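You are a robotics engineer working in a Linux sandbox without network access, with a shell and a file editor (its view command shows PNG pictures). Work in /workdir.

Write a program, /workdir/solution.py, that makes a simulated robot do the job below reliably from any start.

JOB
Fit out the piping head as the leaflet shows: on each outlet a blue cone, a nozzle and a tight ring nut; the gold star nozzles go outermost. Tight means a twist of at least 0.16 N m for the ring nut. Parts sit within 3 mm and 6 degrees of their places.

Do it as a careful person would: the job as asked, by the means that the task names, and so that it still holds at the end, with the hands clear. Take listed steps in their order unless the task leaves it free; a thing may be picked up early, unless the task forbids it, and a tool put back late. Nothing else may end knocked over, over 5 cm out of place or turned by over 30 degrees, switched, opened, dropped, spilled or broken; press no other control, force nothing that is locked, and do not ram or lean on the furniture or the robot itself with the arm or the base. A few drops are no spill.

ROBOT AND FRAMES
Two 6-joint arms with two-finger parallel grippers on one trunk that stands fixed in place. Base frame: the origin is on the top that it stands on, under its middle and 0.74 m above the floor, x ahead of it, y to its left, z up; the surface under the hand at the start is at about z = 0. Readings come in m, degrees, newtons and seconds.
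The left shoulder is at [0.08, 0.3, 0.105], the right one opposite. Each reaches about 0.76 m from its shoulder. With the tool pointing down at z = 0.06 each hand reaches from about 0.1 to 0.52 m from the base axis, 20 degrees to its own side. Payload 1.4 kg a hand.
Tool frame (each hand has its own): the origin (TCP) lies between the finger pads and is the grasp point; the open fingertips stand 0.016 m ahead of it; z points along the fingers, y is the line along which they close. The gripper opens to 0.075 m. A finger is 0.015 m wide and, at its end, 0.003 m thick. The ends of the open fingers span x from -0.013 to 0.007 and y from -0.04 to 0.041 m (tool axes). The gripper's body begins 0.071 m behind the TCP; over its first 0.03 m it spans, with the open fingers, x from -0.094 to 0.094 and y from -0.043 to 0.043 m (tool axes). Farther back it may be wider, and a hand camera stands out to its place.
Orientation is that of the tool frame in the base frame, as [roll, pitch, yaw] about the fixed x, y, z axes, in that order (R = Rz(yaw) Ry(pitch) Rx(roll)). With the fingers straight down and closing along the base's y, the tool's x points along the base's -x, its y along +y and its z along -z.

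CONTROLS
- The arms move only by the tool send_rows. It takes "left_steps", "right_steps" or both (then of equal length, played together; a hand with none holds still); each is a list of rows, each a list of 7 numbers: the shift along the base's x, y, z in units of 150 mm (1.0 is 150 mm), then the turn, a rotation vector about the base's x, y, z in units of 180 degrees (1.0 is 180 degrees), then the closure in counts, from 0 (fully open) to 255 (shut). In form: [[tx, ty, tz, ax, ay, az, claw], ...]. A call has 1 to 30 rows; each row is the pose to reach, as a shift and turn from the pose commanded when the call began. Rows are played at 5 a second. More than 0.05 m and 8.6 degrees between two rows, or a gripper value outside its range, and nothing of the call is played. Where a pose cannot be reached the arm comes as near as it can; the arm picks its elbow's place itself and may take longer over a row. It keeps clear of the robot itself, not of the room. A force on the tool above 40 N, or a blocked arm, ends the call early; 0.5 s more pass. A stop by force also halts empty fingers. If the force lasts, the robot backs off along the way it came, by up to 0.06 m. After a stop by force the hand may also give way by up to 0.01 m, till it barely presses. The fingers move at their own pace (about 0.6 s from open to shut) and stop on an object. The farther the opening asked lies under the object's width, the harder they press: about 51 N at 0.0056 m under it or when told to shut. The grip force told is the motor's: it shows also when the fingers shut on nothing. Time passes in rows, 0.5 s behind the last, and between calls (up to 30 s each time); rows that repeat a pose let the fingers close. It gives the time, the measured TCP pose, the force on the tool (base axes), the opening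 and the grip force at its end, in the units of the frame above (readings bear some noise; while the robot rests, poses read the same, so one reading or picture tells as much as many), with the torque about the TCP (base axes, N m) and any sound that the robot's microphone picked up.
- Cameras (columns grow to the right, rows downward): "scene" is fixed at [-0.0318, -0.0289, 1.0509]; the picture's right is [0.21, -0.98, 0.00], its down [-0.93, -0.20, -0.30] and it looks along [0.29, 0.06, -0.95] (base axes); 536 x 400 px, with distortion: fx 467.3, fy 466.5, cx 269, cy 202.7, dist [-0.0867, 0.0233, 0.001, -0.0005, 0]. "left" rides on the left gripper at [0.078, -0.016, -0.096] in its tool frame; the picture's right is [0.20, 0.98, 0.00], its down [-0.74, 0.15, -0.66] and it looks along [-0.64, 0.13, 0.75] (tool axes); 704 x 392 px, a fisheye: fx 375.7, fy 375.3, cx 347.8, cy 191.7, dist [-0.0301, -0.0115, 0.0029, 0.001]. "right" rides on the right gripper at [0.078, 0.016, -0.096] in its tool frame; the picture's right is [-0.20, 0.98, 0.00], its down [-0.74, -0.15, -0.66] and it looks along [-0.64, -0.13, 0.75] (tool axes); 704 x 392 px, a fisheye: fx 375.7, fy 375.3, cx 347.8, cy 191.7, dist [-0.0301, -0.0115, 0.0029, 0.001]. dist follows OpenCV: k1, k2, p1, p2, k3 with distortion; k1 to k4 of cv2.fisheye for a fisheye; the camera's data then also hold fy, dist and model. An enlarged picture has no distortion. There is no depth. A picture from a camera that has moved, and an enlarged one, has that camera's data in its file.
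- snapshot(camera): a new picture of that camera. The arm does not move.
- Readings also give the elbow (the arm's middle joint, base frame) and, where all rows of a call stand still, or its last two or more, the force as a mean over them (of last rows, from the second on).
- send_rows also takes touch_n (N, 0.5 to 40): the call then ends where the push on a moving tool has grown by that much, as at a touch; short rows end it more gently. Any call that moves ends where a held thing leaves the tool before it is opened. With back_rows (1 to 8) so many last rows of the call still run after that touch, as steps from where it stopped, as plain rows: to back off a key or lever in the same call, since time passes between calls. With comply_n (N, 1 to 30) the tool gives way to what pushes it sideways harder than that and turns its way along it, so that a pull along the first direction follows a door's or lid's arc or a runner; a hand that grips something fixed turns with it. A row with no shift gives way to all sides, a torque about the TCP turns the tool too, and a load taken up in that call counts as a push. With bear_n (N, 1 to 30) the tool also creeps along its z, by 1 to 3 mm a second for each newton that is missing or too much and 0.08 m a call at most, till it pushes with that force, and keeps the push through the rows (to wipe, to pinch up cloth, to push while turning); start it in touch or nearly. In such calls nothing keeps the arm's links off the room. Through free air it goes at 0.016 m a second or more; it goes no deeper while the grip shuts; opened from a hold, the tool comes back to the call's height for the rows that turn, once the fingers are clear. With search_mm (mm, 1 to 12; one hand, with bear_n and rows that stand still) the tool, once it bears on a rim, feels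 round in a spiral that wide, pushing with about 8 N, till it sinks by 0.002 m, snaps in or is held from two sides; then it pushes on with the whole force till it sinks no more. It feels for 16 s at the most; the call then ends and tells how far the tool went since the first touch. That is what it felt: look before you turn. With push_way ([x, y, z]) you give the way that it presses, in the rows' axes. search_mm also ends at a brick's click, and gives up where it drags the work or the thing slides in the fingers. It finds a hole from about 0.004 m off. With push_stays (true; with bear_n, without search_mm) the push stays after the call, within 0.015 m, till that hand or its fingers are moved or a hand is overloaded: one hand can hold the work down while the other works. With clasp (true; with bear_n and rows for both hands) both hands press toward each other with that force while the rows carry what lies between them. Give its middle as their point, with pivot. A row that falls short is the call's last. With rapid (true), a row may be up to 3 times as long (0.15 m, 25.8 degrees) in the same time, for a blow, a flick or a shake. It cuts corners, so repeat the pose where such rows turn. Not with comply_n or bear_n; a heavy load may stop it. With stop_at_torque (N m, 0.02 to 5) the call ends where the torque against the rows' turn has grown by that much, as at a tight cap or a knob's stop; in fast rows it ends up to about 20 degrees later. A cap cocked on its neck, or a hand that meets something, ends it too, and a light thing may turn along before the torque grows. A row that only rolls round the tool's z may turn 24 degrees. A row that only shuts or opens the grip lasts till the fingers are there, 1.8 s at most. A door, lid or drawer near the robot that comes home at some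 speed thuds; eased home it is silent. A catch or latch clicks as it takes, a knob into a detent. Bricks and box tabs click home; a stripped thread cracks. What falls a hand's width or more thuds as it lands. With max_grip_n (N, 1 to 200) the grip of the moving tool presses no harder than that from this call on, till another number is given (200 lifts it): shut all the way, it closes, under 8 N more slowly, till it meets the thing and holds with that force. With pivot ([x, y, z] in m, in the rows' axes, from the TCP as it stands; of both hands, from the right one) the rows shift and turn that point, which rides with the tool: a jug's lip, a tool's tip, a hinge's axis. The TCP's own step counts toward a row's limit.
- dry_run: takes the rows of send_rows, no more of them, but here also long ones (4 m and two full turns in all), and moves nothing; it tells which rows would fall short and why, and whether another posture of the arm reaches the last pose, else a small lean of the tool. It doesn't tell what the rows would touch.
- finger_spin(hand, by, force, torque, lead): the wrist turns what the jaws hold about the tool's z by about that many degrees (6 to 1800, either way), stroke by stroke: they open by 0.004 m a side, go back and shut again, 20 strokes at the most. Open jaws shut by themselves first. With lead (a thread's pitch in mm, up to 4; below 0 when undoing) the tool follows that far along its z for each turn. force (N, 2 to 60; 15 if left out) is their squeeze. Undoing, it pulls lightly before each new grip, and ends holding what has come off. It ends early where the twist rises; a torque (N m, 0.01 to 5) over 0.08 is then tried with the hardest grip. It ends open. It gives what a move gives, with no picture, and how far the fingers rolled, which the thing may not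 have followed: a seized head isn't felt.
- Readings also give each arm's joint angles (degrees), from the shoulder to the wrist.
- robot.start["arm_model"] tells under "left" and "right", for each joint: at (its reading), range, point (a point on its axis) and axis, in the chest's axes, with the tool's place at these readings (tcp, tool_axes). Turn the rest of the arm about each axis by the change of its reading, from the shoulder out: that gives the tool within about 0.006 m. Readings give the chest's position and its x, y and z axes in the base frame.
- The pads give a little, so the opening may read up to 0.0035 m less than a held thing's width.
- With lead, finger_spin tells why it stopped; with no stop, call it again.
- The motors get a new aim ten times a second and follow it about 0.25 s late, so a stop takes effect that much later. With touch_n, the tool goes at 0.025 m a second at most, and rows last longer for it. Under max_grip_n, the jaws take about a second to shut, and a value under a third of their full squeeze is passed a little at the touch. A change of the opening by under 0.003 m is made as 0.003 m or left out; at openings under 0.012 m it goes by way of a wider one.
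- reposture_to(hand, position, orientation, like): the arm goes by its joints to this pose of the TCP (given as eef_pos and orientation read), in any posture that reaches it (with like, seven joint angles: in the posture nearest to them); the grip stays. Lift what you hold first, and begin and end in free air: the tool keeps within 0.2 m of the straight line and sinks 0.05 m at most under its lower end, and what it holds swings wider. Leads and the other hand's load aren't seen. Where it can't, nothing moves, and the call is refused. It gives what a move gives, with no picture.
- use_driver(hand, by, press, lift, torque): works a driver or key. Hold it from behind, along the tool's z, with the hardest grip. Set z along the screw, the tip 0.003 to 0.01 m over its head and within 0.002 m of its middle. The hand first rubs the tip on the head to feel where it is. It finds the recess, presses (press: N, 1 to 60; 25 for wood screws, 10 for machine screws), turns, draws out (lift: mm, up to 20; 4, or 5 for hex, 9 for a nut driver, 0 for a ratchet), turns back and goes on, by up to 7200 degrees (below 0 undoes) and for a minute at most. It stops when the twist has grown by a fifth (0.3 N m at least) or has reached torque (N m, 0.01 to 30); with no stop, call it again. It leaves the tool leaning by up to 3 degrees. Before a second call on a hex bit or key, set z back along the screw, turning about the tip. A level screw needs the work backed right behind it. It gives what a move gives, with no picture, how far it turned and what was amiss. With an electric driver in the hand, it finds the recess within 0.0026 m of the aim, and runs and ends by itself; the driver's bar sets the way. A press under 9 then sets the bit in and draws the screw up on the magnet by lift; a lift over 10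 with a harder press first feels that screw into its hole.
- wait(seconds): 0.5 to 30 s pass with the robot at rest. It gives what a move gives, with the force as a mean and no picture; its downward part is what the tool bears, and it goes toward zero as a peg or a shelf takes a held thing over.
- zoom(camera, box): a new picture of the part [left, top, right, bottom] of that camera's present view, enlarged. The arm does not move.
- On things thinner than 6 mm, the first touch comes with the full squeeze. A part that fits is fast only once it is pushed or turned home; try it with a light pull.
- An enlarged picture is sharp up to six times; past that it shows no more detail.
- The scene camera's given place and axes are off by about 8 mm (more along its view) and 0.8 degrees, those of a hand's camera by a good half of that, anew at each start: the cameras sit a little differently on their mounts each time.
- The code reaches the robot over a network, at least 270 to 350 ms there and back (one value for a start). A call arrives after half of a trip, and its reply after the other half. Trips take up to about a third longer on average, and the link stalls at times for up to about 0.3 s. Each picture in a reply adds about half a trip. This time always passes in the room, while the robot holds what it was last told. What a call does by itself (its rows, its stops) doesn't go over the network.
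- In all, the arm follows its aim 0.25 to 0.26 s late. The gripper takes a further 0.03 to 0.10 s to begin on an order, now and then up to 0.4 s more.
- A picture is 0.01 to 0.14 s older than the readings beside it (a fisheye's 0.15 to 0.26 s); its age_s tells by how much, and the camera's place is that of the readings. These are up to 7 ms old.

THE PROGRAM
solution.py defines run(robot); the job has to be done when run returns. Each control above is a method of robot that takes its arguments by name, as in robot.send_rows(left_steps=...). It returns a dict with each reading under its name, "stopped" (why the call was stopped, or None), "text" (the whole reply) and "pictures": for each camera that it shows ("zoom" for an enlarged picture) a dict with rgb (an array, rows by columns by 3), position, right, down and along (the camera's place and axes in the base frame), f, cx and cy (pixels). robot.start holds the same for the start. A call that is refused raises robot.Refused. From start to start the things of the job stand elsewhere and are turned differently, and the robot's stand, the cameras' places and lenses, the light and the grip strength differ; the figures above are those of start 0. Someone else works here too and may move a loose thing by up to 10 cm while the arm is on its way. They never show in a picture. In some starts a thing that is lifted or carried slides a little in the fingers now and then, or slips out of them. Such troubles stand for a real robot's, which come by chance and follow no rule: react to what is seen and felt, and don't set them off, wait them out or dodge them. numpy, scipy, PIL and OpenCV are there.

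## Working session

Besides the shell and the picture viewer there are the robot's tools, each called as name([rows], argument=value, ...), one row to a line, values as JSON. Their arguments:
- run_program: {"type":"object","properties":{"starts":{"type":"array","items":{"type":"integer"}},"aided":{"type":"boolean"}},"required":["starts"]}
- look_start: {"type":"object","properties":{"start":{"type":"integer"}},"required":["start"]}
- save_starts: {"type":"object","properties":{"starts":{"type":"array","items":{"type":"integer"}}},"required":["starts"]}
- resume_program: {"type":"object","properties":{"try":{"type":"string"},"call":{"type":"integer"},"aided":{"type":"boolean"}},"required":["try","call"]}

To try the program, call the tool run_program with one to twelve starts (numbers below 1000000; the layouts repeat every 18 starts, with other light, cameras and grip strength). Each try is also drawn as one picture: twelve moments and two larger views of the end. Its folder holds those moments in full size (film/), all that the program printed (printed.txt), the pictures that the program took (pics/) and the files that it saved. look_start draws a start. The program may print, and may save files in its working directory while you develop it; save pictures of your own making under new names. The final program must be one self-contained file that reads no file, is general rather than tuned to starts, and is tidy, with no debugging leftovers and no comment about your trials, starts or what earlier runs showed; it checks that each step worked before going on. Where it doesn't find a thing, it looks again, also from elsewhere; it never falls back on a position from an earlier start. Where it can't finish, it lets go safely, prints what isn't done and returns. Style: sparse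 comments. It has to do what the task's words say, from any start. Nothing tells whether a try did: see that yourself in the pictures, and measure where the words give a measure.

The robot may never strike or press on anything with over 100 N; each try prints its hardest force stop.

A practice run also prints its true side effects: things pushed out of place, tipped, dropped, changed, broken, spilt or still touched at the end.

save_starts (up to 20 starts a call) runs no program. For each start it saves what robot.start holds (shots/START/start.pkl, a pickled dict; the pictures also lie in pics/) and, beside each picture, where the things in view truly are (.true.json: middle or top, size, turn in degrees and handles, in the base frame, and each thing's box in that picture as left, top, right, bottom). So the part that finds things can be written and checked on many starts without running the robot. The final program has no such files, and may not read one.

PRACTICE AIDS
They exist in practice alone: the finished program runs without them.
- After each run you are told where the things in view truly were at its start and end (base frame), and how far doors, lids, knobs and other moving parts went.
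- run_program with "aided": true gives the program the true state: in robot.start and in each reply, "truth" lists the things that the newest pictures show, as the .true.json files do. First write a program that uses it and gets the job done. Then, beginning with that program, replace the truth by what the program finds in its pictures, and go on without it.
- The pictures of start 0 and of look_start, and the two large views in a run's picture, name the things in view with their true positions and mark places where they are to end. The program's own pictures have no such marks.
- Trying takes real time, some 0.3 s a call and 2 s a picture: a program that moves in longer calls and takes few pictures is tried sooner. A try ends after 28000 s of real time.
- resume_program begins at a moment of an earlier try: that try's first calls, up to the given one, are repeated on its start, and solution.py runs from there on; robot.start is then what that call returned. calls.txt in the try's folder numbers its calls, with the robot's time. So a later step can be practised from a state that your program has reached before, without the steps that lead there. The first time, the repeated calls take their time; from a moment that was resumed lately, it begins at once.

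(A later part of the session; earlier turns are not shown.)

```bash
cd /workdir && cat src/b_vision.py
```

```text
# ---------------------------------------------------------------- vision

class Fingers:
    """The jaws, as something that covers a part of the hand camera's view."""

    def __init__(self, tool, opening):
        self.to_tool = inverse(tool)
        half = opening / 2 / MM
        self.solids = [np.array([(1, 0, 0, 7), (0, 0, 1, 17), (0, -s, 0, 0.3 - half), (-1, 0, 0.97, 23),
                                 (0, s, 0.27, half + 9)]) for s in (1, -1)]
        self.solids.append(np.array([(1, 0, 0, 8), (0, 0, 1, -66.0)]))

    def hide(self, eye, points):
        P, E = carry(self.to_tool, points) / MM, carry(self.to_tool, eye) / MM
        hidden = np.zeros(len(P), bool)
        for faces in self.solids:
            rate = (E - P) @ faces[:, :3].T + 1e-9
            t = (faces[:, 3] - P @ faces[:, :3].T) / rate
            hidden |= np.where(rate < 0, t, 0).max(1, initial=0) < np.where(rate > 0, t, 1).min(1, initial=1)
        return hidden


class View:
    """A picture with its lens and the best known pose of its camera."""

    def __init__(self, picture, T, fingers=None, source=None):
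        self.rgb = np.asarray(picture["rgb"])
        self.focal = np.array([picture["f"], picture.get("fy", picture["f"])], float)
        self.centre = np.array([picture["cx"], picture["cy"]], float)
        self.model, self.dist = picture.get("model"), np.array(picture.get("dist", ()), float)
        self.size = np.array(self.rgb.shape[1::-1])
        self.T, self.fingers, self.source = T, fingers, source
        self.levels = {}

    @property
    def eye(self):
        return self.T[:3, 3]

    def project(self, points):
        X = (np.atleast_2d(points) - self.eye) @ self.T[:3, :3]
        k = self.dist
        if self.model == "fisheye":
            r = np.hypot(X[:, 0], X[:, 1]) + 1e-12
            t = np.arctan2(r, X[:, 2])
            flat = X[:, :2] * (t * np.polyval([*k[::-1], 1], t * t) / r)[:, None]
        else:
            flat = X[:, :2] / np.maximum(X[:, 2:], 1e-3)
        return flat * self.focal + self.centre

    def rays(self, pixels):
        flat = (np.atleast_2d(pixels) - self.centre) / self.focal
        if self.model == "fisheye":
            flat = cv2.fisheye.undistortPoints(flat[None], np.eye(3), self.dist)[0]
        return unit(np.c_[flat, np.ones(len(flat))]) @ self.T[:3, :3].T

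    def onto(self, pixels, height):
        """Where the pixels' rays meet a level plane."""
        rays = self.rays(pixels)
        return self.eye + rays * (height - self.eye[2]) / np.minimum(rays[:, 2:], -1e-3)

    def scale(self, point):
        return self.focal[0] / norm(point - self.eye)

    def shows(self, points, border=3):
        pixels = self.project(points)
        seen = ((pixels >= border) & (pixels < self.size - border)).all(1)
        if self.fingers:
            seen &= ~self.fingers.hide(self.eye, np.atleast_2d(points))
        return seen

    def level(self, shrink):
        """The picture made smaller, and its edge directions as doubled angles."""
        if shrink not in self.levels:
            image = self.rgb.astype(np.float32)
            if shrink > 1:
                image = cv2.resize(image, None, fx=1 / shrink, fy=1 / shrink, interpolation=cv2.INTER_AREA)
            soft = cv2.GaussianBlur(np.log(image + 25), (0, 0), 0.9)
            gx, gy = cv2.Sobel(soft, -1, 1, 0) / 8, cv2.Sobel(soft, -1, 0, 1) / 8
            xx, yy, xy = (np.einsum("ijk,ijk->ij", a, b) for a, b in ((gx, gx), (gy, gy), (gx, gy)))
            field = np.dstack([xx - yy, 2 * xy]) / (xx + yy + 0.035 ** 2)[..., None]
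            self.levels[shrink] = cv2.GaussianBlur(image, (0, 0), 0.6), field
        return self.levels[shrink]

    def outline(self, shape, place, covers, spacing):
        """The part's visible edge points, their pixels and normals, and the share that is in view."""
        points, tangents = shape.edges(place, self.eye, spacing)
        seen = self.shows(points)
        for other, where in covers:
            seen &= ~other.hides(where, self.eye, points)
        points, tangents = points[seen], tangents[seen]
        pixels = self.project(points)
        along = unit(self.project(points + 1e-4 * tangents) - pixels)
        return points, pixels, along[:, ::-1] * [-1, 1], seen.mean()

    def colour(self, points):
        points = points[self.shows(points)]
        if not len(points):
            return np.full(3, np.nan)
        u, v = np.round(self.project(points)).astype(int).T
        return np.median(self.rgb[v, u], axis=0) + 1.0


class Fit:
    """A part's place in one view, and how well edges bear it out: on the whole and in the weakest direction."""

    def __init__(self, view, kind, place, quality, share, weakest):
        self.view, self.kind, self.quality, self.share, self.weakest = view, kind, quality, share, weakest
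        self.local = place.moved(inverse(view.T))

    @property
    def place(self):
        return self.local.moved(self.view.T)

    @property
    def middle(self):
        return self.place.at(SHAPES[self.kind].middle)

    @property
    def pixels(self):
        return SHAPES[self.kind].radius * self.view.scale(self.middle)


def facing(normals):
    """Weights that average over the stretches of an outline that face each of six ways."""
    weights = (circle(0, UP, 1, 12)[:6, :2] @ normals.T) ** 8
    return weights / (weights.sum(1, keepdims=True) + 1e-6)


def match(view, shape, guess, reach, depth, covers=(), count=1, strict=False):
    """Slides and scales the part's outline over the picture; gives the best scores, each with its place.

    A strict score is that of the weakest direction, so that the straight edges of other things do not pass.
    """
    middle = guess.at(shape.middle)
    scale = view.scale(middle)
    shrink = max(1, int(round(scale * 0.9 * MM)))
    _, pixels, normals, _ = view.outline(shape, guess, covers, 3 * MM)
    if len(pixels) < 12:
        return []
    field = view.level(shrink)[1]
    centre = view.project(middle)[0]
    origin = np.round((centre + 0.5) / shrink - 0.5)
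    span = int(reach * scale / shrink) + 1
    half = int(np.abs(pixels - centre).max() * (1 + depth) / shrink) + span + 3
    patch = cv2.warpAffine(field, np.c_[np.eye(2), half - origin], (2 * half + 1,) * 2, flags=cv2.INTER_NEAREST)
    windows = np.lib.stride_tricks.sliding_window_view(patch, (2 * span + 1,) * 2, axis=(0, 1))
    doubled = np.c_[normals[:, 0] ** 2 - normals[:, 1] ** 2, 2 * normals.prod(1)]
    weights = facing(normals) if strict else np.full((1, len(normals)), 1 / len(normals))
    templates = (weights[..., None] * doubled).astype(np.float32)
    sizes = 1 + np.arange(-depth, depth + 0.01, 0.04)
    scores = []
    for size in sizes:
        u, v = np.round((pixels - centre) * size / shrink + half - span).astype(int).T
        scores.append(np.tensordot(templates, windows[v, u], 2).min(0))
    score, size = np.max(scores, axis=0), sizes[np.argmax(scores, axis=0)]
    peaks = np.argwhere(score >= cv2.dilate(score, np.ones((3, 3))))
    found = []
    for row, column in peaks[np.argsort(-score[tuple(peaks.T)])[:count]]:
        ray = view.rays((origin + [column - span, row - span] + 0.5) * shrink - 0.5)[0]
        shift = view.eye + ray * norm(middle - view.eye) / size[row, column] - middle
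        found.append((float(score[row, column]), Place(guess.foot + shift, guess.axis)))
    return found


def edge_peaks(image, pixels, normals, span, keep=4):
    """The strongest edges along each normal: their offsets, and strengths from 0 to 1."""
    steps = np.arange(-span - 2, span + 3)
    lanes = [pixels[:, None] + side * normals[:, None, ::-1] * [-1, 1] + steps[:, None] * normals[:, None]
             for side in (-1.2, 0, 1.2)]
    a, b, c = (cv2.remap(image, lane.astype(np.float32), None, cv2.INTER_CUBIC, borderMode=cv2.BORDER_REPLICATE)
               for lane in lanes)
    profile = (a + b + c) / 3
    slope = norm(profile[:, 2:] - profile[:, :-2], axis=2) / 2
    before, here, after = slope[:, :-2], slope[:, 1:-1], slope[:, 2:]
    sideways = norm(c - a, axis=2)[:, 2:-2] / 2.4
    floor = 1.2 + profile.mean(2)[:, 2:-2] / 60
    strength = here ** 2 / (here ** 2 + floor ** 2 + 4 * sideways ** 2) * ((here >= before) & (here > after))
    offset = steps[2:-2] + np.clip(0.5 * (before - after) / (before - 2 * here + after - 1e-6), -0.5, 0.5)
    top = np.argsort(-strength, axis=1)[:, :keep]
    return np.take_along_axis(offset, top, 1), np.take_along_axis(strength, top, 1)


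def refine(view, kind, place, covers=(), lean=6 * DEG, fixed_depth=False, likely_axis=None):
    """Pulls the part's outline onto the picture's edges, from many starts at once."""
    shape = SHAPES[kind]
    rng = np.random.default_rng(0)
    likely_axis = place.axis if likely_axis is None else likely_axis
    for starts, reach, spacing, coarse in ((32, 3.0, 2.0, 0.3), (16, 1.2, 1.2, 0.12), (1, 0.4, 0.7, 0.05)):
        middle = place.at(shape.middle)
        shrink = max(1, int(view.scale(middle) * coarse * MM))
        per_mm = view.scale(middle) * MM / shrink
        points, pixels, normals, share = view.outline(shape, place, covers, max(spacing, 1.5 / per_mm) * MM)
        if len(points) < 15:
            return None
        span = max(2, int(reach * per_mm))
        offsets, strengths = edge_peaks(view.level(shrink)[0], (pixels + 0.5) / shrink - 0.5, normals, span)

        # One unit of each of the five moves shifts the outline by about a millimetre.
        sight = middle - view.eye
        shifts = np.array([*across(unit(sight)), sight / shape.radius]) * MM
        turns = np.array(across(place.axis)) * 4 * DEG
        moves = [*shifts, *(cross(t, points - middle) for t in turns)]
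        J = np.array([((view.project(points + 0.01 * m) - pixels) * normals).sum(1) for m in moves]).T * 100 / shrink
        stiffness = np.diag([0.01, 0.01, 1e5 if fixed_depth else 0.05] + [2 * (4 * DEG / lean) ** 2] * 2)
        rest = np.r_[0, 0, 0, turns @ cross(place.axis, likely_axis) / (4 * DEG) ** 2]
        x = rng.normal(0, reach / 3.5, (starts, 5)) * (np.arange(starts) > 0)[:, None]
        outer = (J[:, :, None] * J[:, None]).reshape(-1, 25)
        for sigma in np.geomspace(max(0.7, reach * per_mm / 4), 0.6, 10):
            miss = offsets - (x @ J.T)[..., None]
            weights = strengths * np.exp(-0.5 * (miss / sigma) ** 2)
            support = weights.max(2)
            weights /= weights.sum(2, keepdims=True) + 0.25
            H = (weights.sum(2) @ outer).reshape(-1, 5, 5) + stiffness
            x = x + np.linalg.solve(H, ((weights * miss).sum(2) @ J + (rest - x) @ stiffness)[..., None])[..., 0]
        best = np.argmax(support.sum(1) - ((x - rest) ** 2) @ np.diag(stiffness))
        axis = turn(x[best, 3:] @ turns) @ place.axis
        place = Place(middle + x[best, :3] @ shifts - shape.middle * axis, axis)
    return Fit(view, kind, place, float(support[0].mean()), share, (facing(normals) @ support[0]).min())


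def appearance(fit):
    """The colours of the part's wall, of its bore's mouth and of what lies around it."""
    shape, place, view = SHAPES[fit.kind], fit.place, fit.view
    toward = unit(place.split(view.eye)[0])
    t = np.linspace(-1.2, 1.2, 9)[:, None]
    front = np.cos(t) * toward + np.sin(t) * cross(place.axis, toward)
    i = shape.limbs[-1]
    wall = np.vstack([place.at(np.interp(s, (0, 1), shape.z[i:i + 2])) + np.interp(s, (0, 1), shape.r[i:i + 2])
                      * 0.93 * front for s in (0.3, 0.5, 0.7, 0.9)])
    sight = unit(fit.middle - view.eye)
    mouth, around = circle(place.at(shape.height), sight, 1.5 * MM), circle(fit.middle, sight, 32 * MM)
    return [view.colour(points) for points in (wall, mouth, around)]


def is_blue(rgb):
    return (rgb[..., 2] > 1.35 * rgb[..., 0] + 8) & (rgb[..., 2] > 1.08 * rgb[..., 1])


def is_gold(rgb):
    return (rgb[..., 2] * rgb[..., 0] < 0.62 * rgb[..., 1] ** 2) & (rgb[..., 0] > np.maximum(rgb[..., 1], 60))


def looks_right(fit, expected=False):
    """Whether the colours suit the part. Metal mirrors its surroundings, so less is asked of an expected nozzle."""
    wall, mouth, around = appearance(fit)
    if fit.kind == "cone":
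        return bool(is_blue(wall) or is_blue(fit.view.colour(circle(fit.place.at(13 * MM), fit.place.axis, 13 * MM))))
    if fit.kind == "nut":
        return bool(wall.max() < 0.5 * around.max() and wall.max() < 1.9 * wall.min() + 10)
    if expected and fit.quality > 0.5:
        return not is_blue(wall)
    if fit.kind == "star":
        return bool(is_gold(wall))
    hollow = fit.place.axis[2] < 0.5 or not mouth.max() > 0.7 * around.max()
    return bool(hollow and not is_blue(wall) and not is_gold(wall) and wall.max() > 0.3 * around.max())


def ranked(matches):
    return sorted(matches, key=lambda found: -found[0])


def best_of(fits):
    return max(filter(None, fits), key=lambda fit: fit.quality, default=None)


def track(view, kind, guess, reach=8 * MM, depth=0.08, covers=(), lean=6 * DEG):
    """Measures a part that is known to be about there."""
    def polish(places):
        return [refine(view, kind, place, covers, lean, depth == 0, guess.axis) for place in places]

    fit = best_of(polish([guess, *(place for _, place in match(view, SHAPES[kind], guess, reach, depth, covers, 4))]))
    return fit and best_of([fit, *polish(fit.place.raised(by) for by in (-1.5 * MM, 1.5 * MM))])


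def search(view, kind, middle, axes, reach=10 * MM, depth=0.12):
    """Measures a part whose axis may be any of the given ones."""
    shape = SHAPES[kind]
    guesses = [Place(middle - shape.middle * axis, axis) for axis in axes]
    rough = ranked(found for guess in guesses for found in match(view, shape, guess, reach, depth))
    fits = [refine(view, kind, place, lean=15 * DEG) for score, place in rough[:5] if score > 0.25]
    return best_of(fit for fit in fits if fit and looks_right(fit))


def fallen_axes(kind):
    axes = []
    for tilt in np.radians(REST_TILTS[kind]):
        for t in np.linspace(0, 2 * np.pi, max(1, int(22 * np.sin(tilt))), endpoint=False):
            axes.append(np.array([np.sin(tilt) * np.cos(t), np.sin(tilt) * np.sin(t), np.cos(tilt)]))
    return axes


def on_bench(points):
    return (points[..., 0] > -0.05) & (points[..., 0] < 0.6) & (np.abs(points[..., 1]) < 0.7)


def blobs(view, mask, height, smallest, largest):
    """The middles of the mask's patches that have this area in square mm, at the given height."""
    _, _, stats, centres = cv2.connectedComponentsWithStats(mask.astype(np.uint8))
    if len(stats) < 2:
        return []
    points = view.onto(centres[1:], height)
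    areas = stats[1:, cv2.CC_STAT_AREA] * (norm(points - view.eye, axis=1) / view.focal[0] / MM) ** 2
    return points[(areas > smallest) & (areas < largest) & (stats[1:, cv2.CC_STAT_AREA] > 7) & on_bench(points)]


def detect(view, kinds=tuple(SHAPES), rise=0.0):
    """All parts that can be made out in a view, at about this height over the board."""
    rgb = cv2.GaussianBlur(view.rgb.astype(np.float32), (0, 0), 0.7)
    free = np.ones(rgb.shape[:2], bool)
    if view.fingers:
        grid = np.mgrid[2:view.size[1]:4, 2:view.size[0]:4]
        hidden = view.fingers.hide(view.eye, view.eye + 0.4 * view.rays(grid[::-1].reshape(2, -1).T))
        hidden = cv2.dilate(hidden.reshape(grid.shape[1:]).astype(np.uint8), np.ones((2, 2)))
        free = cv2.resize(hidden, tuple(view.size), interpolation=cv2.INTER_NEAREST) == 0
    value = rgb.max(2)
    blue = is_blue(rgb) & free
    bright = cv2.blur(cv2.morphologyEx(value, cv2.MORPH_CLOSE, np.ones((45, 45))), (15, 15))
    holes = (value < 0.5 * bright) & free & ~blue
    black = (value < 0.47 * np.percentile(value[free], 70)) & free & ~blue
    seeds = {"cone": (blue, 22, 150, 1800, 0), "star": (is_gold(rgb) & free, 28, 120, 1800, 0),
             "nut": (black, 21, 500, 3800, 0), "plain": (holes, 57, 15, 160, 22.5),
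             "outlet": (holes, 60, 60, 520, 6.5), "holder": (holes, 22, 60, 480, 5)}
    fits = []
    for kind in kinds:
        mask, height, smallest, largest, drop = seeds[kind]
        for point in blobs(view, mask, height * MM + rise, smallest, largest):
            middle = point - drop * MM * UP
            if view.scale(middle) < 0.75 / MM:
                continue
            fit = search(view, kind, middle, [UP], reach=(4 if drop else 12) * MM)
            if not drop and (fit is None or fit.quality < 0.55):
                fallen = search(view, kind, middle, fallen_axes(kind))
                if fallen and (fit is None or fallen.quality > fit.quality + 0.05):
                    fit = fallen
            if fit and fit.quality > 0.3 and fit.share > 0.6:
                fits.append(fit)
    kept = []
    for fit in sorted(fits, key=lambda f: -f.quality):
        if all(norm(view.project(fit.middle) - view.project(k.middle)) > 0.8 * k.pixels for k in kept):
            kept.append(fit)
    return kept


def scan(view, kind):
    """Looks for a fallen part by its outline alone, all over the near ground."""
    shape, height = SHAPES[kind], 18 * MM

    def best_match(middle, axes, reach):
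        guesses = [Place(middle - shape.middle * axis, axis) for axis in axes]
        return ranked(found for guess in guesses for found in match(view, shape, guess, reach, 0, strict=True))[:1]

    x, y = np.mgrid[-0.3:0.3:0.05, -0.3:0.3:0.05].reshape(2, -1)
    middles = np.c_[x + view.eye[0], y + view.eye[1], np.full(x.size, height)]
    middles = middles[view.shows(middles) & on_bench(middles) & (norm(middles - view.eye, axis=1) < 0.36)]
    fits = []
    for _, rough in ranked(found for middle in middles for found in best_match(middle, fallen_axes(kind), 27 * MM))[:6]:
        middle = view.onto(view.project(rough.at(shape.middle)), height)[0]
        for score, place in best_match(middle, about(2, np.arange(-15, 16, 5) * DEG) @ rough.axis, 5 * MM):
            fit = refine(view, kind, place, fixed_depth=True)
            if score > 0.55 and fit and fit.weakest > 0.25 and fit.share > 0.7 and looks_right(fit):
                fit.quality = score
                fits.append(fit)
    return fits


def fingertips(views):
    """The rays, in the camera's axes, to the tips of the open fingers."""
    view = views[0]
    value = np.max([v.rgb.max(2) for v in views], axis=0).astype(np.float32)
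    tool = inverse(view.fingers.to_tool)
    rays = []
    for tip in FINGERTIPS:
        pixel, back = view.project(carry(tool, np.array([tip, tip - [5 * MM, 0, 20 * MM]])))
        patch = cv2.resize(cv2.getRectSubPix(value, (81, 81), tuple(pixel)), None, fx=3, fy=3)
        dark = patch < (np.percentile(patch, 2) + np.percentile(patch, 70)) / 2
        _, labels, stats, _ = cv2.connectedComponentsWithStats(dark.astype(np.uint8))
        finger = np.argwhere(labels == 1 + stats[1:, cv2.CC_STAT_AREA].argmax())[:, ::-1]
        ahead = finger @ unit(pixel - back)
        rays.append(view.rays(pixel + (finger[ahead > ahead.max() - 9].mean(0) - 121) / 3)[0] @ view.T[:3, :3])
    return np.array(rays)
```

```bash
cd /workdir && cat dev/xdrop.py && cat src/z_dev.py && grep -n -i -B14 -A6 "left the\|leaves the\|held thing" runs/033_start1021/printed.txt | cut -c1-220 | head -120
```

```text
CAP = 1700
_mount, _advance, _dropped = Fitter.mount, Fitter.advance, []
def _dropping(self, arm, outlet):
    if arm.load.kind != "plain" or outlet in _dropped:
        return _mount(self, arm, outlet)
    _dropped.append(outlet)
    rng = np.random.default_rng(int(abs(arm.q.sum()) * 1e5))
    goal = arm.joints_for(self.planner.approach(arm, outlet, "plain", arm.held)[1])
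    self.scout.make_room(arm)
    path = arm.path(self.world.route(arm, arm.clipped(goal)), 0.7)
    arm.play(path[:1 + int(len(path) * rng.uniform(0.1, 0.7))])
    part = arm.load
    dbg("DROP at", arm.tool()[:3, 3] / MM)
    arm.open(); arm.shut(15); arm.load = part
    raise Blocked("practice drop")
def _until_nuts(self):
    return not (self.world.outlets and all(o.filled >= 2 for o in self.world.outlets)) and _advance(self)
Fitter.mount, Fitter.advance = _dropping, _until_nuts

import time as _time, pickle as _pickle, traceback as _tb
np.set_printoptions(precision=1, suppress=True, linewidth=200)
_S = {"t": 0, "n": 0, "calls": 0, "truth": None, "rec": []}
def dbg(*a):
    with open("log.txt", "a") as f:
        print(f"[{_S['calls']} {_S['t']:.0f}s]", *[round(float(x), 2) if isinstance(x, (float, np.floating)) else x for x in a], file=f)
def trace(arm):
    r = arm.state
    skip = ("time", "left_", "right_", "chest", "left joints", "right joints")
    odd = [l for l in r["text"].split("\n") if not l.startswith(skip)]
    if odd or r["stopped"]: dbg("  !!", r["stopped"], odd)
    _S["rec"].append((_S["calls"], arm.side, arm.aim.copy(), arm.q, r[arm.side + "_contact_force"], r[arm.side + "_torque"], arm.opening))
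def show(view, fits, name, covers=()):
    im = view.rgb[:, :, ::-1].copy()
    for f in fits:
        if f is None: continue
        u = view.outline(SHAPES[f.kind], f.place, [c for c in covers if norm(c[1].foot - f.place.foot) > 1e-6], max(1e-3, 3 / view.scale(f.middle)))[1]
        for a in u: cv2.circle(im, (int(a[0] * 8), int(a[1] * 8)), 6, (0, 255, 0), -1, cv2.LINE_AA, 3)
        if len(u): cv2.putText(im, f"{f.kind[0]}{f.quality:.2f}", tuple((u.min(0) + [0, -2]).astype(int).tolist()), 0, 0.7, (0, 0, 255), 2)
    cv2.imwrite(f"d_{_S['calls']:04d}_{name}.jpg", im)
    if view.source: _pickle.dump((view.T, view.fingers.to_tool, view.source[0].opening, view.source[0].side, view.source[1], _S["n"], [f and (f.kind, f.place.foot, f.place.axis) for f in fits]), open(f"d_{_S['calls']:04d}_{name}.pkl", "wb"))
class _Robot:
    def __init__(self, robot): self._r = robot; self.start = robot.start; self.Refused = robot.Refused
    def __getattr__(self, name):
        def call(**kw):
            _S["calls"] += 1
            if _S["t"] - _S.setdefault("t0", self.start.get("time", 0)) > CAP: raise RuntimeError("dev time cap")
            r = getattr(self._r, name)(**kw)
            _S["t"] = r.get("time", _S["t"]); _S["truth"] = r.get("truth") or _S["truth"]; _S["n"] += len(r.get("pictures") or ())
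            return r
        return call
def tru(point):
    T = [t for t in _S["truth"] or [] if norm(np.array(t["centre"]) - point) < 0.04 and "board" not in t["name"]]
    return [(t["name"], t["centre"], t["tilt"], t["yaw"]) for t in T]
RESUME = globals().get("RESUME")
CAP = globals().get("CAP", 2600)
def checkpoint(fitter):
    G = globals()
    class P(_pickle.Pickler):
        def persistent_id(s, o):
            if isinstance(o, type) and G.get(o.__name__) is o: return o.__name__
            if isinstance(o, _Robot): return "robot"
            if isinstance(o, np.ndarray) and o.dtype == np.uint8 and o.ndim == 3: return o.shape
    P(open(f"ck_{_S['calls']:04d}.pkl", "wb")).dump((_S["calls"], fitter))
def restore(robot, data=None):
    import io, base64, zlib
    class U(_pickle.Unpickler):
        def persistent_load(s, k): return robot if k == "robot" else np.zeros(k, np.uint8) if isinstance(k, tuple) else globals()[k]
    _S["calls"], fitter = U(io.BytesIO(data or zlib.decompress(base64.b85decode(RESUME)))).load()
    return fitter
_run = run
if RESUME:
    def _run(robot):
        fitter = restore(robot); globals().get("tweak", id)(fitter); fitter.work(); fitter.finish()
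_run = globals().get('experiment', _run)
def run(robot):
    t = _time.time(); c = _time.process_time()
    try: _run(_Robot(robot))
    except Exception: dbg(_tb.format_exc()); print(_tb.format_exc()[-600:])
    dbg("real", _time.time() - t, "cpu", _time.process_time() - c, "pics", _S["n"])
    _pickle.dump(_S["rec"], open("rec.pkl", "wb"))
1-Setback: practice drop
2-Setback: practice drop
3:Setback: the left arm stopped: stopped in row 2 (left hand): the held thing left the tool; the commanded pose is now the measured one
4:Setback: the left arm stopped: stopped in row 2 (left hand): the held thing left the tool; the commanded pose is now the measured one
5-^^^
6-  File "solution.py", line 916, in open
7-    self.play([self.aim])
8-    ~~~~~~~~~^^^^^^^^^^^^
9-  File "solution.py", line 811, in play
10-    self.state = self.robot.send_rows(**{self.side + "_steps": self.rows(rows)}, **options)
```

```bash
cd /workdir && grep -n -B9 -A3 "held thing" runs/033_start1021/log.txt runs/033_start1028/log.txt runs/033_start1054/log.txt | cut -c19-260 | head -90
```

```text
/log.txt-287-[374 660s]   route 3 0.11 [50.  20.2]
/log.txt-288-[375 660s]   route 3 0.11 [50. 21.]
/log.txt-289-[381 673s]   see plain 0.76 1.0 0.65 [383.9  14.   25.4] [-4.7 -4.8  7.7] [ 39.   40.3 -11.7]
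/log.txt-290-[381 673s]   moved plain [-4.7 -4.8  7.7]
/log.txt-291-[382 676s]   servo [7. 2.] [1.1 0.6 2.2] [ 0.2  0.6 -1.4  1.5  0.   1. ] [0.6 1.3 1.3 1.7 1.1 1.2 0.7 1.3 1.1 2.  1.1 0.9]
/log.txt-292-[383 677s]   servo [9.  1.2] [-0.2  0.2  1.5] [ 0.1  0.6 -1.3  1.6  0.1  0.7] [0.6 1.3 1.3 1.9 1.1 1.3 0.7 1.3 1.3 2.  1.1 0.9]
/log.txt-293-[384 677s]   see plain 0.8 1.0 0.75 [383.9  13.4  25.1] [-0.  -0.6 -0.3] [ 39.1  40.3 -11.7]
/log.txt-294-[386 680s]   servo [7.1 3.1] [-0.9  0.7 -1.5] [ 0.1 -0.2  0.8 -0.6  0.2 -0. ] [0.7 1.3 1.6 1.8 1.1 1.3 0.7 1.3 1.  2.  1.1 0.8]
/log.txt-295-[390 685s]   servo [6.4 5.8 4.8 1.6] [ 1.5 -1.1 -0.6] [ 0.2  0.4 -0.3 -0.   0.5  0.6] [0.8 1.3 1.6 1.6 1.1 1.1 0.7 1.5 1.  1.6 1.  0.9]
/log.txt:296:[392 690s]   !! stopped in row 2 (left hand): the held thing left the tool; the commanded pose is now the measured one ['stopped in row 2 (left hand): the held thing left the tool; the commanded pose is now the measured one']
/log.txt:297:[392 690s] SETBACK the left arm stopped: stopped in row 2 (left hand): the held thing left the tool; the commanded pose is now the measured one
/log.txt-298-[395 694s]   servo [9.9] [-2.7  1.7 -6.9] [ 0.   0.2  1.3 -0.9  0.  -0.7] [0.8 1.6 1.6 1.6 1.1 1.1 0.7 1.5 1.  1.3 1.  0.9]
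/log.txt-299-[396 696s]   servo [14.4] [ 1.2 -0.5 -1.5] [ 0.   0.6 -0.6  0.3 -0.   0.1] [0.8 1.8 1.3 1.6 1.1 1.1 0.7 1.5 1.  1.2 1.  0.8]
/log.txt-300-[397 697s]   servo [11.2] [-0.9  0.2 -2.3] [-0.  -0.3  0.9 -0.9  0.  -0.7] [0.8 1.9 1.3 1.6 1.1 1.  0.7 1.5 1.  1.1 1.  0.8]

/log.txt-329-[434 771s] plan left lean -54.0 pick 1.73 mount 3.44 detour inf [ 17.3 -12.6 134.9  15.5  -9.8  -9.3]
/log.txt-330-[434 771s]   route 1 0.11 [27.  27.4]
/log.txt-331-[435 771s]   route 1 0.01 [27.  26.2]
/log.txt-332-[440 780s]   see plain 0.8 1.0 0.7 [358.9 415.1  28.1] [3.4 1.1 4. ] [-47.6 -29.3 -12.6]
/log.txt-333-[441 783s]   servo [6.7 2.9] [-0.5  0.4 -3.9] [ 0.1  1.1 -0.5  0.5 -0.1 -0. ] [0.7 1.4 1.2 1.4 1.1 1.  0.5 1.2 0.9 1.9 1.  0.9]
/log.txt-334-[442 784s]   servo [4.6 1.3] [-1.1  0.1 -1. ] [ 0.1  0.1 -0.   0.3  0.1  0.2] [0.7 1.4 1.2 1.6 1.1 1.  0.5 1.2 0.9 1.9 1.  0.9]
/log.txt-335-[443 784s]   see plain 0.77 1.0 0.68 [354.8 413.9  25.2] [ 0.1 -0.6  0.1] [-47.8 -29.4 -11.7]
/log.txt-336-[444 786s]   servo [6.  0.7] [0.1 0.6 0.5] [ 0.2 -0.1  0.2 -0.3  0.1  0.2] [0.8 1.4 1.2 1.5 1.1 1.  0.5 1.2 0.8 1.9 1.  0.9]
/log.txt-337-[448 791s]   servo [6.5 3.3 2.  2.2] [-1.4 -0.4 -0.6] [ 0.1  0.5 -1.2  2.2  0.1 -0.1] [0.8 1.3 1.2 1.7 1.1 1.2 0.5 1.2 0.8 2.  1.  0.9]
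/log.txt:338:[450 796s]   !! stopped in row 2 (left hand): the held thing left the tool; the commanded pose is now the measured one ['stopped in row 2 (left hand): the held thing left the tool; the commanded pose is now the measured one']
/log.txt:339:[450 796s] SETBACK the left arm stopped: stopped in row 2 (left hand): the held thing left the tool; the commanded pose is now the measured one
/log.txt-340-[453 800s]   route 1 0.32 [25.1 50. ]
/log.txt-341-[456 804s]   route 1 1.27 [50. 50.]
/log.txt-342-[459 811s]   route 1 1.27 [50. 50.]

/log.txt-295-[353 591s]   route 1 0.15 [50.  25.2]
/log.txt-296-[354 591s]   route 1 0.16 [50.  26.7]
/log.txt-297-[359 602s]   see plain 0.83 1.0 0.81 [268.9  16.3  24.8] [-7.3 -1.6  6. ] [ 33.7  44.9 -11.5]
/log.txt-298-[359 602s]   moved plain [-7.3 -1.6  6. ]
/log.txt-299-[360 606s]   servo [7.1 2.1] [-1.8 -0.7 -1. ] [-0.4  0.2 -0.1  0.1 -0.2 -0.4] [0.3 0.9 1.1 1.4 1.4 1.  0.4 1.  1.  1.5 1.1 1.4]
/log.txt-300-[361 606s]   servo [5.6 1.2] [-1.  -0.1  0.8] [-0.2  0.2 -0.6  0.8 -0.1 -0. ] [0.3 0.9 1.1 1.6 1.4 0.9 0.4 1.  1.1 1.5 1.1 1.4]
/log.txt-301-[362 606s]   see plain 0.8 1.0 0.75 [268.7  15.7  24.6] [-0.2 -0.6 -0.2] [ 33.7  44.9 -11.5]
/log.txt-302-[363 609s]   servo [6.6 0.4] [-0.2  0.1 -0.3] [-0.1 -0.3  0.4 -0.6 -0.2 -0.6] [0.3 0.9 1.1 1.6 1.4 0.8 0.4 1.  1.1 1.5 1.1 1.4]
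/log.txt-303-[365 611s]   servo [6.5 3.1 0.8] [-0.3 -0.2  0.8] [-0.1  0.3 -0.7  1.  -0.1  0.6] [0.3 0.9 1.1 1.4 1.4 1.  0.4 1.3 1.1 1.4 1.1 1.2]
/log.txt:304:[367 616s]   !! stopped in row 2 (left hand): the held thing left the tool; the commanded pose is now the measured one ['stopped in row 2 (left hand): the held thing left the tool; the commanded pose is now the measured one']
/log.txt:305:[367 616s] SETBACK the left arm stopped: stopped in row 2 (left hand): the held thing left the tool; the commanded pose is now the measured one
/log.txt-306-[370 620s]   route 1 0.13 [18.8 50. ]
/log.txt-307-[373 628s]   new plain [273.4  12.9  18.8] [ 0.8  0.6 -0.2] 0.72
/log.txt-308-[373 628s] STEP plain [273.4  12.9  18.8] 101.82 to 1

/log.txt-349-[465 824s]   route 1 0.1 [50. 22.]
/log.txt-350-[466 824s]   route 1 0.08 [50.  22.5]
/log.txt-351-[471 835s]   see plain 0.8 1.0 0.75 [267.2  22.3  27.1] [-7.8  2.   8.6] [ 24.5 -50.5 -11.7]
/log.txt-352-[471 835s]   moved plain [-7.8  2.   8.6]
/log.txt-353-[472 838s]   servo [6.3 1.4] [ 0.6 -1.   0.9] [-0.3  0.5 -1.1  1.5 -0.2 -0.6] [0.6 1.4 1.2 1.1 1.1 1.1 0.5 1.6 1.  1.3 1.1 1.1]
/log.txt-354-[473 839s]   servo [7.1 1.1] [-0.5  0.4  1. ] [-0.2  0.5 -0.9  1.  -0.8 -0.4] [0.6 1.4 1.2 1.3 1.1 1.1 0.5 1.6 1.1 1.3 1.1 1. ]
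/log.txt-355-[474 839s]   see plain 0.8 1.0 0.75 [265.8  23.9  27.6] [-1.4  1.6  0.5] [ 24.6 -50.4 -11.7]
/log.txt-356-[475 841s]   servo [6.5 1.4] [ 0.4 -0.7  1.6] [-0.3 -0.1 -0.1  0.4 -0.3 -0.1] [0.6 1.4 1.2 1.6 1.1 1.1 0.6 1.6 1.3 1.3 1.3 1.1]
/log.txt-357-[479 845s]   servo [7.7 2.6 1.3 1.6] [ 0.3 -0.2  1. ] [-0.2  0.6 -1.2  1.6 -0.4 -0.8] [0.6 1.5 1.2 1.4 1.1 0.7 0.7 1.7 1.3 1.3 1.3 1.1]
/log.txt:358:[481 850s]   !! stopped in row 2 (right hand): the held thing left the tool; the commanded pose is now the measured one ['stopped in row 2 (right hand): the held thing left the tool; the commanded pose is now the measured one']
/log.txt:359:[481 850s] SETBACK the right arm stopped: stopped in row 2 (right hand): the held thing left the tool; the commanded pose is now the measured one
/log.txt-360-[484 854s]   route 1 0.13 [23.3 50. ]
/log.txt-361-[485 860s]   route 1 0.8 [50.  39.7]
/log.txt-362-[488 868s]   new plain [266.5  26.4  18.1] [ 0.4 -0.9 -0.2] 0.67
```

```bash
cd /workdir && cat src/c_arm.py
```

```text
# ---------------------------------------------------------------- arms

class Setback(Exception):
    """A step went wrong in a way that calls for a new look and another try."""


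class NoWay(Setback):
    """No free path was found. Nothing has moved."""


class Unseen(Setback):
    """A part did not show where it was expected."""


class Blocked(Setback):
    """An arm did not get to where it was sent, or lost its load on the way."""


def shortfall(reply):
    """The first row of a call that fell short, and by what shift and turn."""
    found = re.search(r"row (\d+): [^;]*; short by ([\d.]+) m and ([\d.]+) deg", reply["text"])
    return found and (int(found[1]) - 1, float(found[2]), float(found[3]) * DEG)


def thinned(path, step):
    """Every so many of a path's postures, the last among them."""
    return path[::-step][::-1]


def camera_pose(picture):
    U, _, V = np.linalg.svd(np.array([picture["right"], picture["down"], picture["along"]]).T)
    return pose(U @ V, picture["position"])


def hand_spheres(opening, camera_side):
    """The gripper as spheres (x, y, z, radius) in the tool frame."""
    spheres = [(x, y, -92, 21) for x in (-10, -46, -84) for y in (-28, 0, 28)]
    spheres += [(-44, 0, -125, 33), (-44, 0, -166, 42), (-85, 0, -115, 20), (86, 16 * camera_side, -106, 20),
                (55, 11 * camera_side, -118, 9), (25, 6 * camera_side, -122, 9)]
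    for z, back, radius in ((14.5, -4.5, 1.7), (7, -12, 2.4), (-2, -20, 3.1), (-14, -31, 4.5), (-28, -43, 6.5),
                            (-44, -57, 9), (-63, -76, 12.5), (-80, -86, 14.5)):
        spheres += [(x, s * (opening / MM / 2 + radius), z, radius)
                    for x in np.linspace(6.5 - radius, back, 4) for s in (1, -1)]
    return np.array(spheres) * MM


class Arm:
    """One arm. Its joints are: azimuth, shoulder, elbow, wrist pitch, wrist sway and roll."""

    WIDEST = 75 * MM
    FRICTION = np.array([0.5, 1.3, 1.25, 1.35, 1.15, 0.95]) * DEG
    # Expected errors of: joint zeros, joint gains, wrist sag, stand, camera place and camera axes.
    SPREAD = np.r_[np.array([1, 1.5, 2, 3, 2.5, 2.5] + [0.6] * 6 + [0.8]) * DEG, [2 * MM] * 3, [5 * MM] * 3,
                   [0.6 * DEG] * 3]

    def __init__(self, robot, side):
        self.robot, self.side, self.state = robot, side, robot.start
        model = robot.start["arm_model"][side]
        moving = [i for i, (low, high) in enumerate(model["range"]) if high > low]
        chest = np.array(robot.start["chest position"])
        points, axes = np.array(model["point"])[moving] + chest, np.array(model["axis"])[moving]
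        tool = pose(np.array(model["tool_axes"]).T, model["tcp"] + chest)
        wrist = points[4] + axes[4] * ((points[5] - points[4]) @ axes[4])
        self.base = np.r_[points[0, :2], points[1, 2]]
        self.outward = np.sign(self.base[1])
        self.links = norm(np.diff([self.base, *points[1:4], wrist], axis=0), axis=1)
        self.wrist = carry(inverse(tool), wrist)
        self.home = self.solve(tool)
        heading = about(2, self.home[0])
        own_axes = [UP, *[heading[:, 1]] * 3, (heading @ about(1, self.home[1:4].sum()))[:, 0], tool[:3, 2]]
        travel = (np.array(model["range"]) - np.array(model["at"])[:, None])[moving] * DEG
        self.limits = np.sort(self.home[:, None] + np.sign((axes * own_axes).sum(1))[:, None] * travel, axis=1).T
        self.lens = robot.start["pictures"][side]
        self.mount = inverse(self.reading()) @ camera_pose(self.lens)
        self.bias = np.zeros(len(self.SPREAD))
        self.drag = np.array([self.FRICTION] * 2)
        self.aim = self.q
        self.claw = 0
        self.load = None
        self.held = None

    def chain(self, q):
        """The tool's pose and the places of the joints and of the wrist's motor, by the nominal model."""
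        heading = about(2, q[..., 0])
        pitches = np.cumsum(q[..., 1:4], axis=-1)
        joints = [self.base + self.links[0] * heading[..., 0]]
        for i in range(3):
            R = heading @ about(1, pitches[..., i])
            joints.append(joints[-1] + self.links[i + 1] * R[..., 2])
        motor = joints[-1] - 55 * MM * R[..., 0]
        R = R @ about(0, q[..., 4]) @ about(2, q[..., 5])
        return pose(R, joints[-1] - R @ self.wrist), np.stack([*joints, motor], axis=-2)

    def solve(self, T):
        wrist = T[..., :3, 3] + T[..., :3, :3] @ self.wrist - self.base
        azimuth = np.arctan2(wrist[..., 1], wrist[..., 0])
        R = about(2, -azimuth) @ T[..., :3, :3]
        pitch = (np.arctan2(R[..., 0, 2], R[..., 2, 2]) + 1) % (2 * np.pi) - 1
        offset, upper, fore, last = self.links
        out = np.hypot(wrist[..., 0], wrist[..., 1]) - offset - last * np.sin(pitch)
        up = wrist[..., 2] - last * np.cos(pitch)
        with np.errstate(invalid="ignore"):
            elbow = np.arccos((out ** 2 + up ** 2 - upper ** 2 - fore ** 2) / (2 * upper * fore))
        shoulder = np.arctan2(out, up) - np.arctan2(fore * np.sin(elbow), upper + fore * np.cos(elbow))
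        return np.stack([azimuth, shoulder, elbow, pitch - shoulder - elbow, -np.arcsin(np.clip(R[..., 1, 2], -1, 1)),
                         np.arctan2(R[..., 1, 0], R[..., 1, 1])], axis=-1)

    def joint_errors(self, q, bias):
        errors = bias[:6] + bias[6:12] * (q - self.home * [0, 1, 1, 1, 0, 0])
        errors[..., 3] += bias[12] * np.sin(q[..., 1:4].sum(-1))
        return errors

    def tool(self, q=None, bias=None):
        """The tool's true pose at these joint readings, as far as it is known."""
        q, bias = self.q if q is None else q, self.bias if bias is None else bias
        return pose(np.eye(3), bias[13:16]) @ self.chain(q + self.joint_errors(q, bias))[0]

    def camera_mount(self, bias):
        return pose(turn(bias[19:22]) @ self.mount[:3, :3], self.mount[:3, 3] + bias[16:19])

    def align_camera(self, tips):
        """Puts the camera where its rays to the fingertips meet them."""
        rays = tips @ self.mount[:3, :3].T
        off_ray = np.eye(3) - rays[:, :, None] * rays[:, None]
        eye = np.linalg.solve(off_ray.sum(0), np.einsum("nij,nj->i", off_ray, FINGERTIPS))
        self.bias[16:19] = eye - self.mount[:3, 3]

    def camera(self, q, bias=None):
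        bias = self.bias if bias is None else bias
        return self.tool(q, bias) @ self.camera_mount(bias)

    def joints_for(self, T):
        """The joint readings at which the tool truly has this pose; NaN where it is out of reach."""
        true = self.solve(pose(np.eye(3), -self.bias[13:16]) @ T)
        q = true
        for _ in range(3):
            q = true - self.joint_errors(q, self.bias)
        return q

    def slack(self, q):
        """The angle left to the nearest joint limit or to a stretched elbow."""
        room = np.minimum(q - self.limits[0], self.limits[1] - q).min(-1)
        return np.nan_to_num(np.minimum(room, (q[..., 2] - 8 * DEG) / 2), nan=-1.0)

    def clipped(self, q, margin=2 * DEG):
        return np.clip(q, self.limits[0] + margin, self.limits[1] - margin)

    def lifted(self, T, height, way=None):
        """The tool drawn back as nearly along a way as the jaws allow: by default up, and off the arm's own foot."""
        if way is None:
            out = (T[..., :3, 3] - self.base) * [1, 1, 0]
            way = UP + unit(out) * np.clip(2 - norm(out, axis=-1, keepdims=True) / 0.075, 0, 1)
        closing = T[..., :3, 1]
        return shifted(T, height * unit(way - (closing * way).sum(-1, keepdims=True) * closing))

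    def spheres(self, opening):
        return hand_spheres(opening, np.sign(self.mount[1, 3]))

    def reading(self):
        R = Rotation.from_euler("xyz", self.state[self.side + "_orientation"], degrees=True).as_matrix()
        return pose(R, self.state[self.side + "_eef_pos"])

    @property
    def q(self):
        return self.solve(self.reading())

    @property
    def opening(self):
        return self.state[self.side + "_grip_width"]

    @property
    def empty(self):
        return self.opening < 6 * MM

    @property
    def touching(self):
        return "leant on" in self.state["text"]

    def rows(self, path):
        start = self.chain(self.aim)[0]
        return [[*map(float, (T[:3, 3] - start[:3, 3]) / 0.15),
                 *map(float, turn_of(T[:3, :3] @ start[:3, :3].T) / np.pi), self.claw]
                for T in self.chain(np.array(path))[0]]

    def line(self, start, end, pace=1.0):
        """A straight joint path, cut into rows."""
        T = self.chain(np.linspace(start, end, 9))[0]
        shift = norm(np.diff(T[:, :3, 3], axis=0), axis=1).max() / 0.04
        twist = norm(turn_of(T[1:, :3, :3] @ T[:-1, :3, :3].transpose(0, 2, 1)), axis=1).max() / (7.5 * DEG)
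        return list(np.linspace(start, end, int(8 * max(shift, twist) / pace) + 2)[1:])

    def path(self, postures, pace=1.0):
        path = [self.aim]
        for q in postures:
            path += self.line(path[-1], q, pace)
        return path[1:]

    def playable(self, path):
        """As much of a path as the robot itself would go through."""
        if not len(path):
            return path
        ends = thinned(np.arange(len(path)) + 1, (len(path) - 1) // 30 + 1)
        rows = np.array(self.rows(np.array(path)[ends - 1]))
        for before, row in zip(rows[:, 3:6], rows[1:, 3:6]):
            if norm(row - before) > 1:
                row -= 2 * unit(row)
        try:
            reply = self.robot.dry_run(**{self.side + "_steps": rows.tolist()})
        except self.robot.Refused:
            return path[:0]
        short = shortfall(reply)
        if "short" in reply["text"]: dbg("dry", short, reply["text"][-150:])  #dbg
        return path[:np.r_[0, ends][short[0]]] if short else path

    def aim_short(self, rows, row, shift, twist):
        """Where the aim came to stand when a row fell short."""
        before, after = np.vstack([self.aim, rows])[row:row + 2]
        step = inverse(self.chain(before)[0]) @ self.chain(after)[0]
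        share = (shift + 0.06 * twist) / (norm(step[:3, 3]) + 0.06 * norm(turn_of(step[:3, :3])) + 1e-6)
        return after + min(share, 1) * (before - after)

    def play(self, path, **options):
        path = self.clipped(path, 0.3 * DEG)
        for first in range(0, len(path), 30):
            rows, start, touching = path[first:first + 30], self.aim, self.touching
            try:
                self.state = self.robot.send_rows(**{self.side + "_steps": self.rows(rows)}, **options)
            except self.robot.Refused as refusal:
                raise Setback(f"a move of the {self.side} arm was refused: {refusal}") from refusal
            stop, short = self.state["stopped"], shortfall(self.state)
            self.aim = self.q if stop else self.aim_short(rows, *short) if short else rows[-1]
            trace(self)  #dbg
            if "stop_at_torque" in options and re.search("torque|left the tool", str(stop)):
                return
            if stop or np.abs(self.aim - self.q)[:5].max() > 12 * DEG:
                self.aim = self.q
                raise Blocked(f"the {self.side} arm stopped: {stop or 'it does not follow its aim'}")
            if self.touching and not touching:
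                self.play([*rows[:short and short[0]][::-1], start], rapid=True)
                raise Blocked(f"the {self.side} arm touched something")
            if self.load and self.empty:
                raise Blocked(f"the {self.load.kind} is no longer in the {self.side} hand")
            if short:
                return

    def travel(self, postures):
        self.play(self.path(postures, 0.7 if self.load else 1.0))
        if np.abs(postures[-1] - self.q).max() > 8 * DEG:
            raise Blocked(f"the {self.side} arm fell short of its aim")

    def wiggle(self, drift=0):
        """A fading wiggle of the aim, which frees the joints from their friction."""
        sizes = np.repeat(np.linspace(1.3, 0.7, 6) * (-1) ** np.arange(6), 2)
        centres = np.linspace(self.aim, self.aim + drift, len(sizes))
        self.play([*(centres + sizes[:, None] * self.FRICTION * [1, 1, -1, 1, 1, 1]), centres[-1]], rapid=True)

    def settle(self, trust=0.6):
        """Lets the joints come to their aim, and notes where that is."""
        self.wiggle()
        self.aim = self.aim + trust * (self.q - self.aim)

    def press(self, by):
        """Leans lightly on what the held part touches, while wiggling it home."""
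        self.play([self.q], rapid=True)
        self.wiggle(np.nan_to_num(self.joints_for(shifted(self.tool(), by)) - self.q))

    def led(self, path, least=0.15 * DEG):
        """The aims that take the arm along a smooth path from its first posture, each set ahead by the friction."""
        way = np.clip(np.diff(path, axis=0) / least, -1, 1)
        return self.clipped(path[1:] + 0.9 * way * self.FRICTION, 0.3 * DEG)

    def merging(self, path):
        """Aims that ease from the present one into a path of close postures, as far as the robot would go."""
        for steps in (5, 15):
            aims = self.led(path, 0.03 * DEG)
            fade = np.clip(1 - np.arange(1, len(path)) / steps, 0, 1)[:, None]
            aims += fade * (self.aim - path[:1] + path[1:2] - aims[:1])
            count = len(self.playable(aims))
            if count >= min(steps, len(aims)):
                break
        return aims if count == len(aims) else aims[:count - min(3, count // 4)]

    def nudge(self, move):
        """Turns the joints by these small angles, with each aim set ahead by the joint's friction."""
        q, way = self.q, np.sign(move)
        sense = (way > 0).astype(int), np.arange(6)
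        share = np.minimum(0.5 + np.abs(move) / DEG, 1)
        lead = np.where(way, way * share * self.drag[sense], 0.3 * (self.aim - q))
        self.play([step + lead for step in self.line(q, q + move, 0.2)], rapid=True)
        if shortfall(self.state):
            self.drag = np.array([0.8 * self.FRICTION] * 2)
            return
        short = way * (move - (self.q - q))
        stuck = (way != 0) & (short > 0.7 * np.abs(move))
        self.drag[sense] += 0.5 * np.clip(short, -DEG, 0.6 * DEG) + 0.15 * stuck * self.FRICTION
        self.drag = np.clip(self.drag, 0.5 * self.FRICTION, 2 * self.FRICTION)

    def servo(self, T, within=0.8 * MM, tries=6):
        """Brings the fingertips to a nearby pose. A joint stays still if moving it would scatter more than it mends."""
        goal = self.joints_for(T)
        if self.slack(goal) < -1.5 * DEG:
            raise Setback(f"the {self.side} arm cannot reach there")
        near = self.tool(goal + 1e-3 * np.eye(6))
        tip = np.array([0, 0, TIP + 5 * MM, 1])
        J = np.c_[((near - T) @ tip)[:, :3] * [1, 1, 0.7], 0.04 * turn_of(near[:, :3, :3] @ T[:3, :3].T)].T / 1e-3
        subsets = (np.arange(1, 64)[:, None] >> np.arange(6)) & 1
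        solvers = np.linalg.pinv(J * subsets[:, None], rcond=1e-6) * subsets[..., None]
        scatter = subsets @ (norm(J, axis=0) * 0.1 * self.FRICTION) ** 2
        credible = np.minimum(self.drag + 0.2 * self.FRICTION, 1.5 * self.FRICTION)
        misses = []  #dbg
        for _ in range(tries):
            error = J @ (goal - self.q)
            misses.append(norm(error) / MM)  #dbg
            if norm(error) < within:
                break
            moves = solvers @ error
            self.nudge(moves[np.argmin(((error - moves @ J.T) ** 2).sum(1) + scatter)])
        self.drag = np.minimum(self.drag, credible)
        dbg("  servo", np.array(misses), ((self.tool() - T) @ tip)[:3] / MM, (self.q - goal) / DEG, self.drag.ravel() / DEG)  #dbg

    def glide(self, T, step=15 * MM, within=0.8 * MM, tries=6):
        """Goes to a pose along a straight line, with corrections on the way."""
        way = T[:3, 3] - self.tool()[:3, 3]
        count = int(norm(way) / step) + 1
        for left in range(count - 1, 0, -1):
            self.servo(shifted(T, -way * left / count), max(within, 3 * MM), min(tries, 2))
        self.servo(T, within, tries)

    def open(self, width=WIDEST):
        self.load = self.held = None
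        self.claw = int(round(255 * (1 - min(width / self.WIDEST, 1))))
        self.play([self.aim])

    def shut(self, force):
        self.claw = 255
        self.play([self.aim] * 4, max_grip_n=force)

    def view(self, picture=None, q=None):
        """What a picture of this hand shows; with no picture, what one would show from a posture."""
        if picture is None:
            picture = self.lens
        else:
            q = self.solve(camera_pose(picture) @ inverse(self.mount))
        return View(picture, self.camera(q), Fingers(self.tool(q), self.opening), (self, q))

    def snapshot(self):
        return self.view(self.robot.snapshot(camera=self.side)["pictures"][self.side])

    def close_up(self, points, margin):
        wide, points = self.view(q=self.q), np.atleast_2d(points)
        pixels = wide.project(points)
        half = np.ptp(pixels, axis=0).max() / 2 + margin * wide.scale(points.mean(0))
        half = min(max(half, 45), wide.size.min() / 2 - 1)
        centre = np.clip((pixels.min(0) + pixels.max(0)) / 2, half, wide.size - half)
        box = [int(v) for v in (*(centre - half), *(centre + half))]
        return self.view(self.robot.zoom(camera=self.side, box=box)["pictures"]["zoom"])
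```

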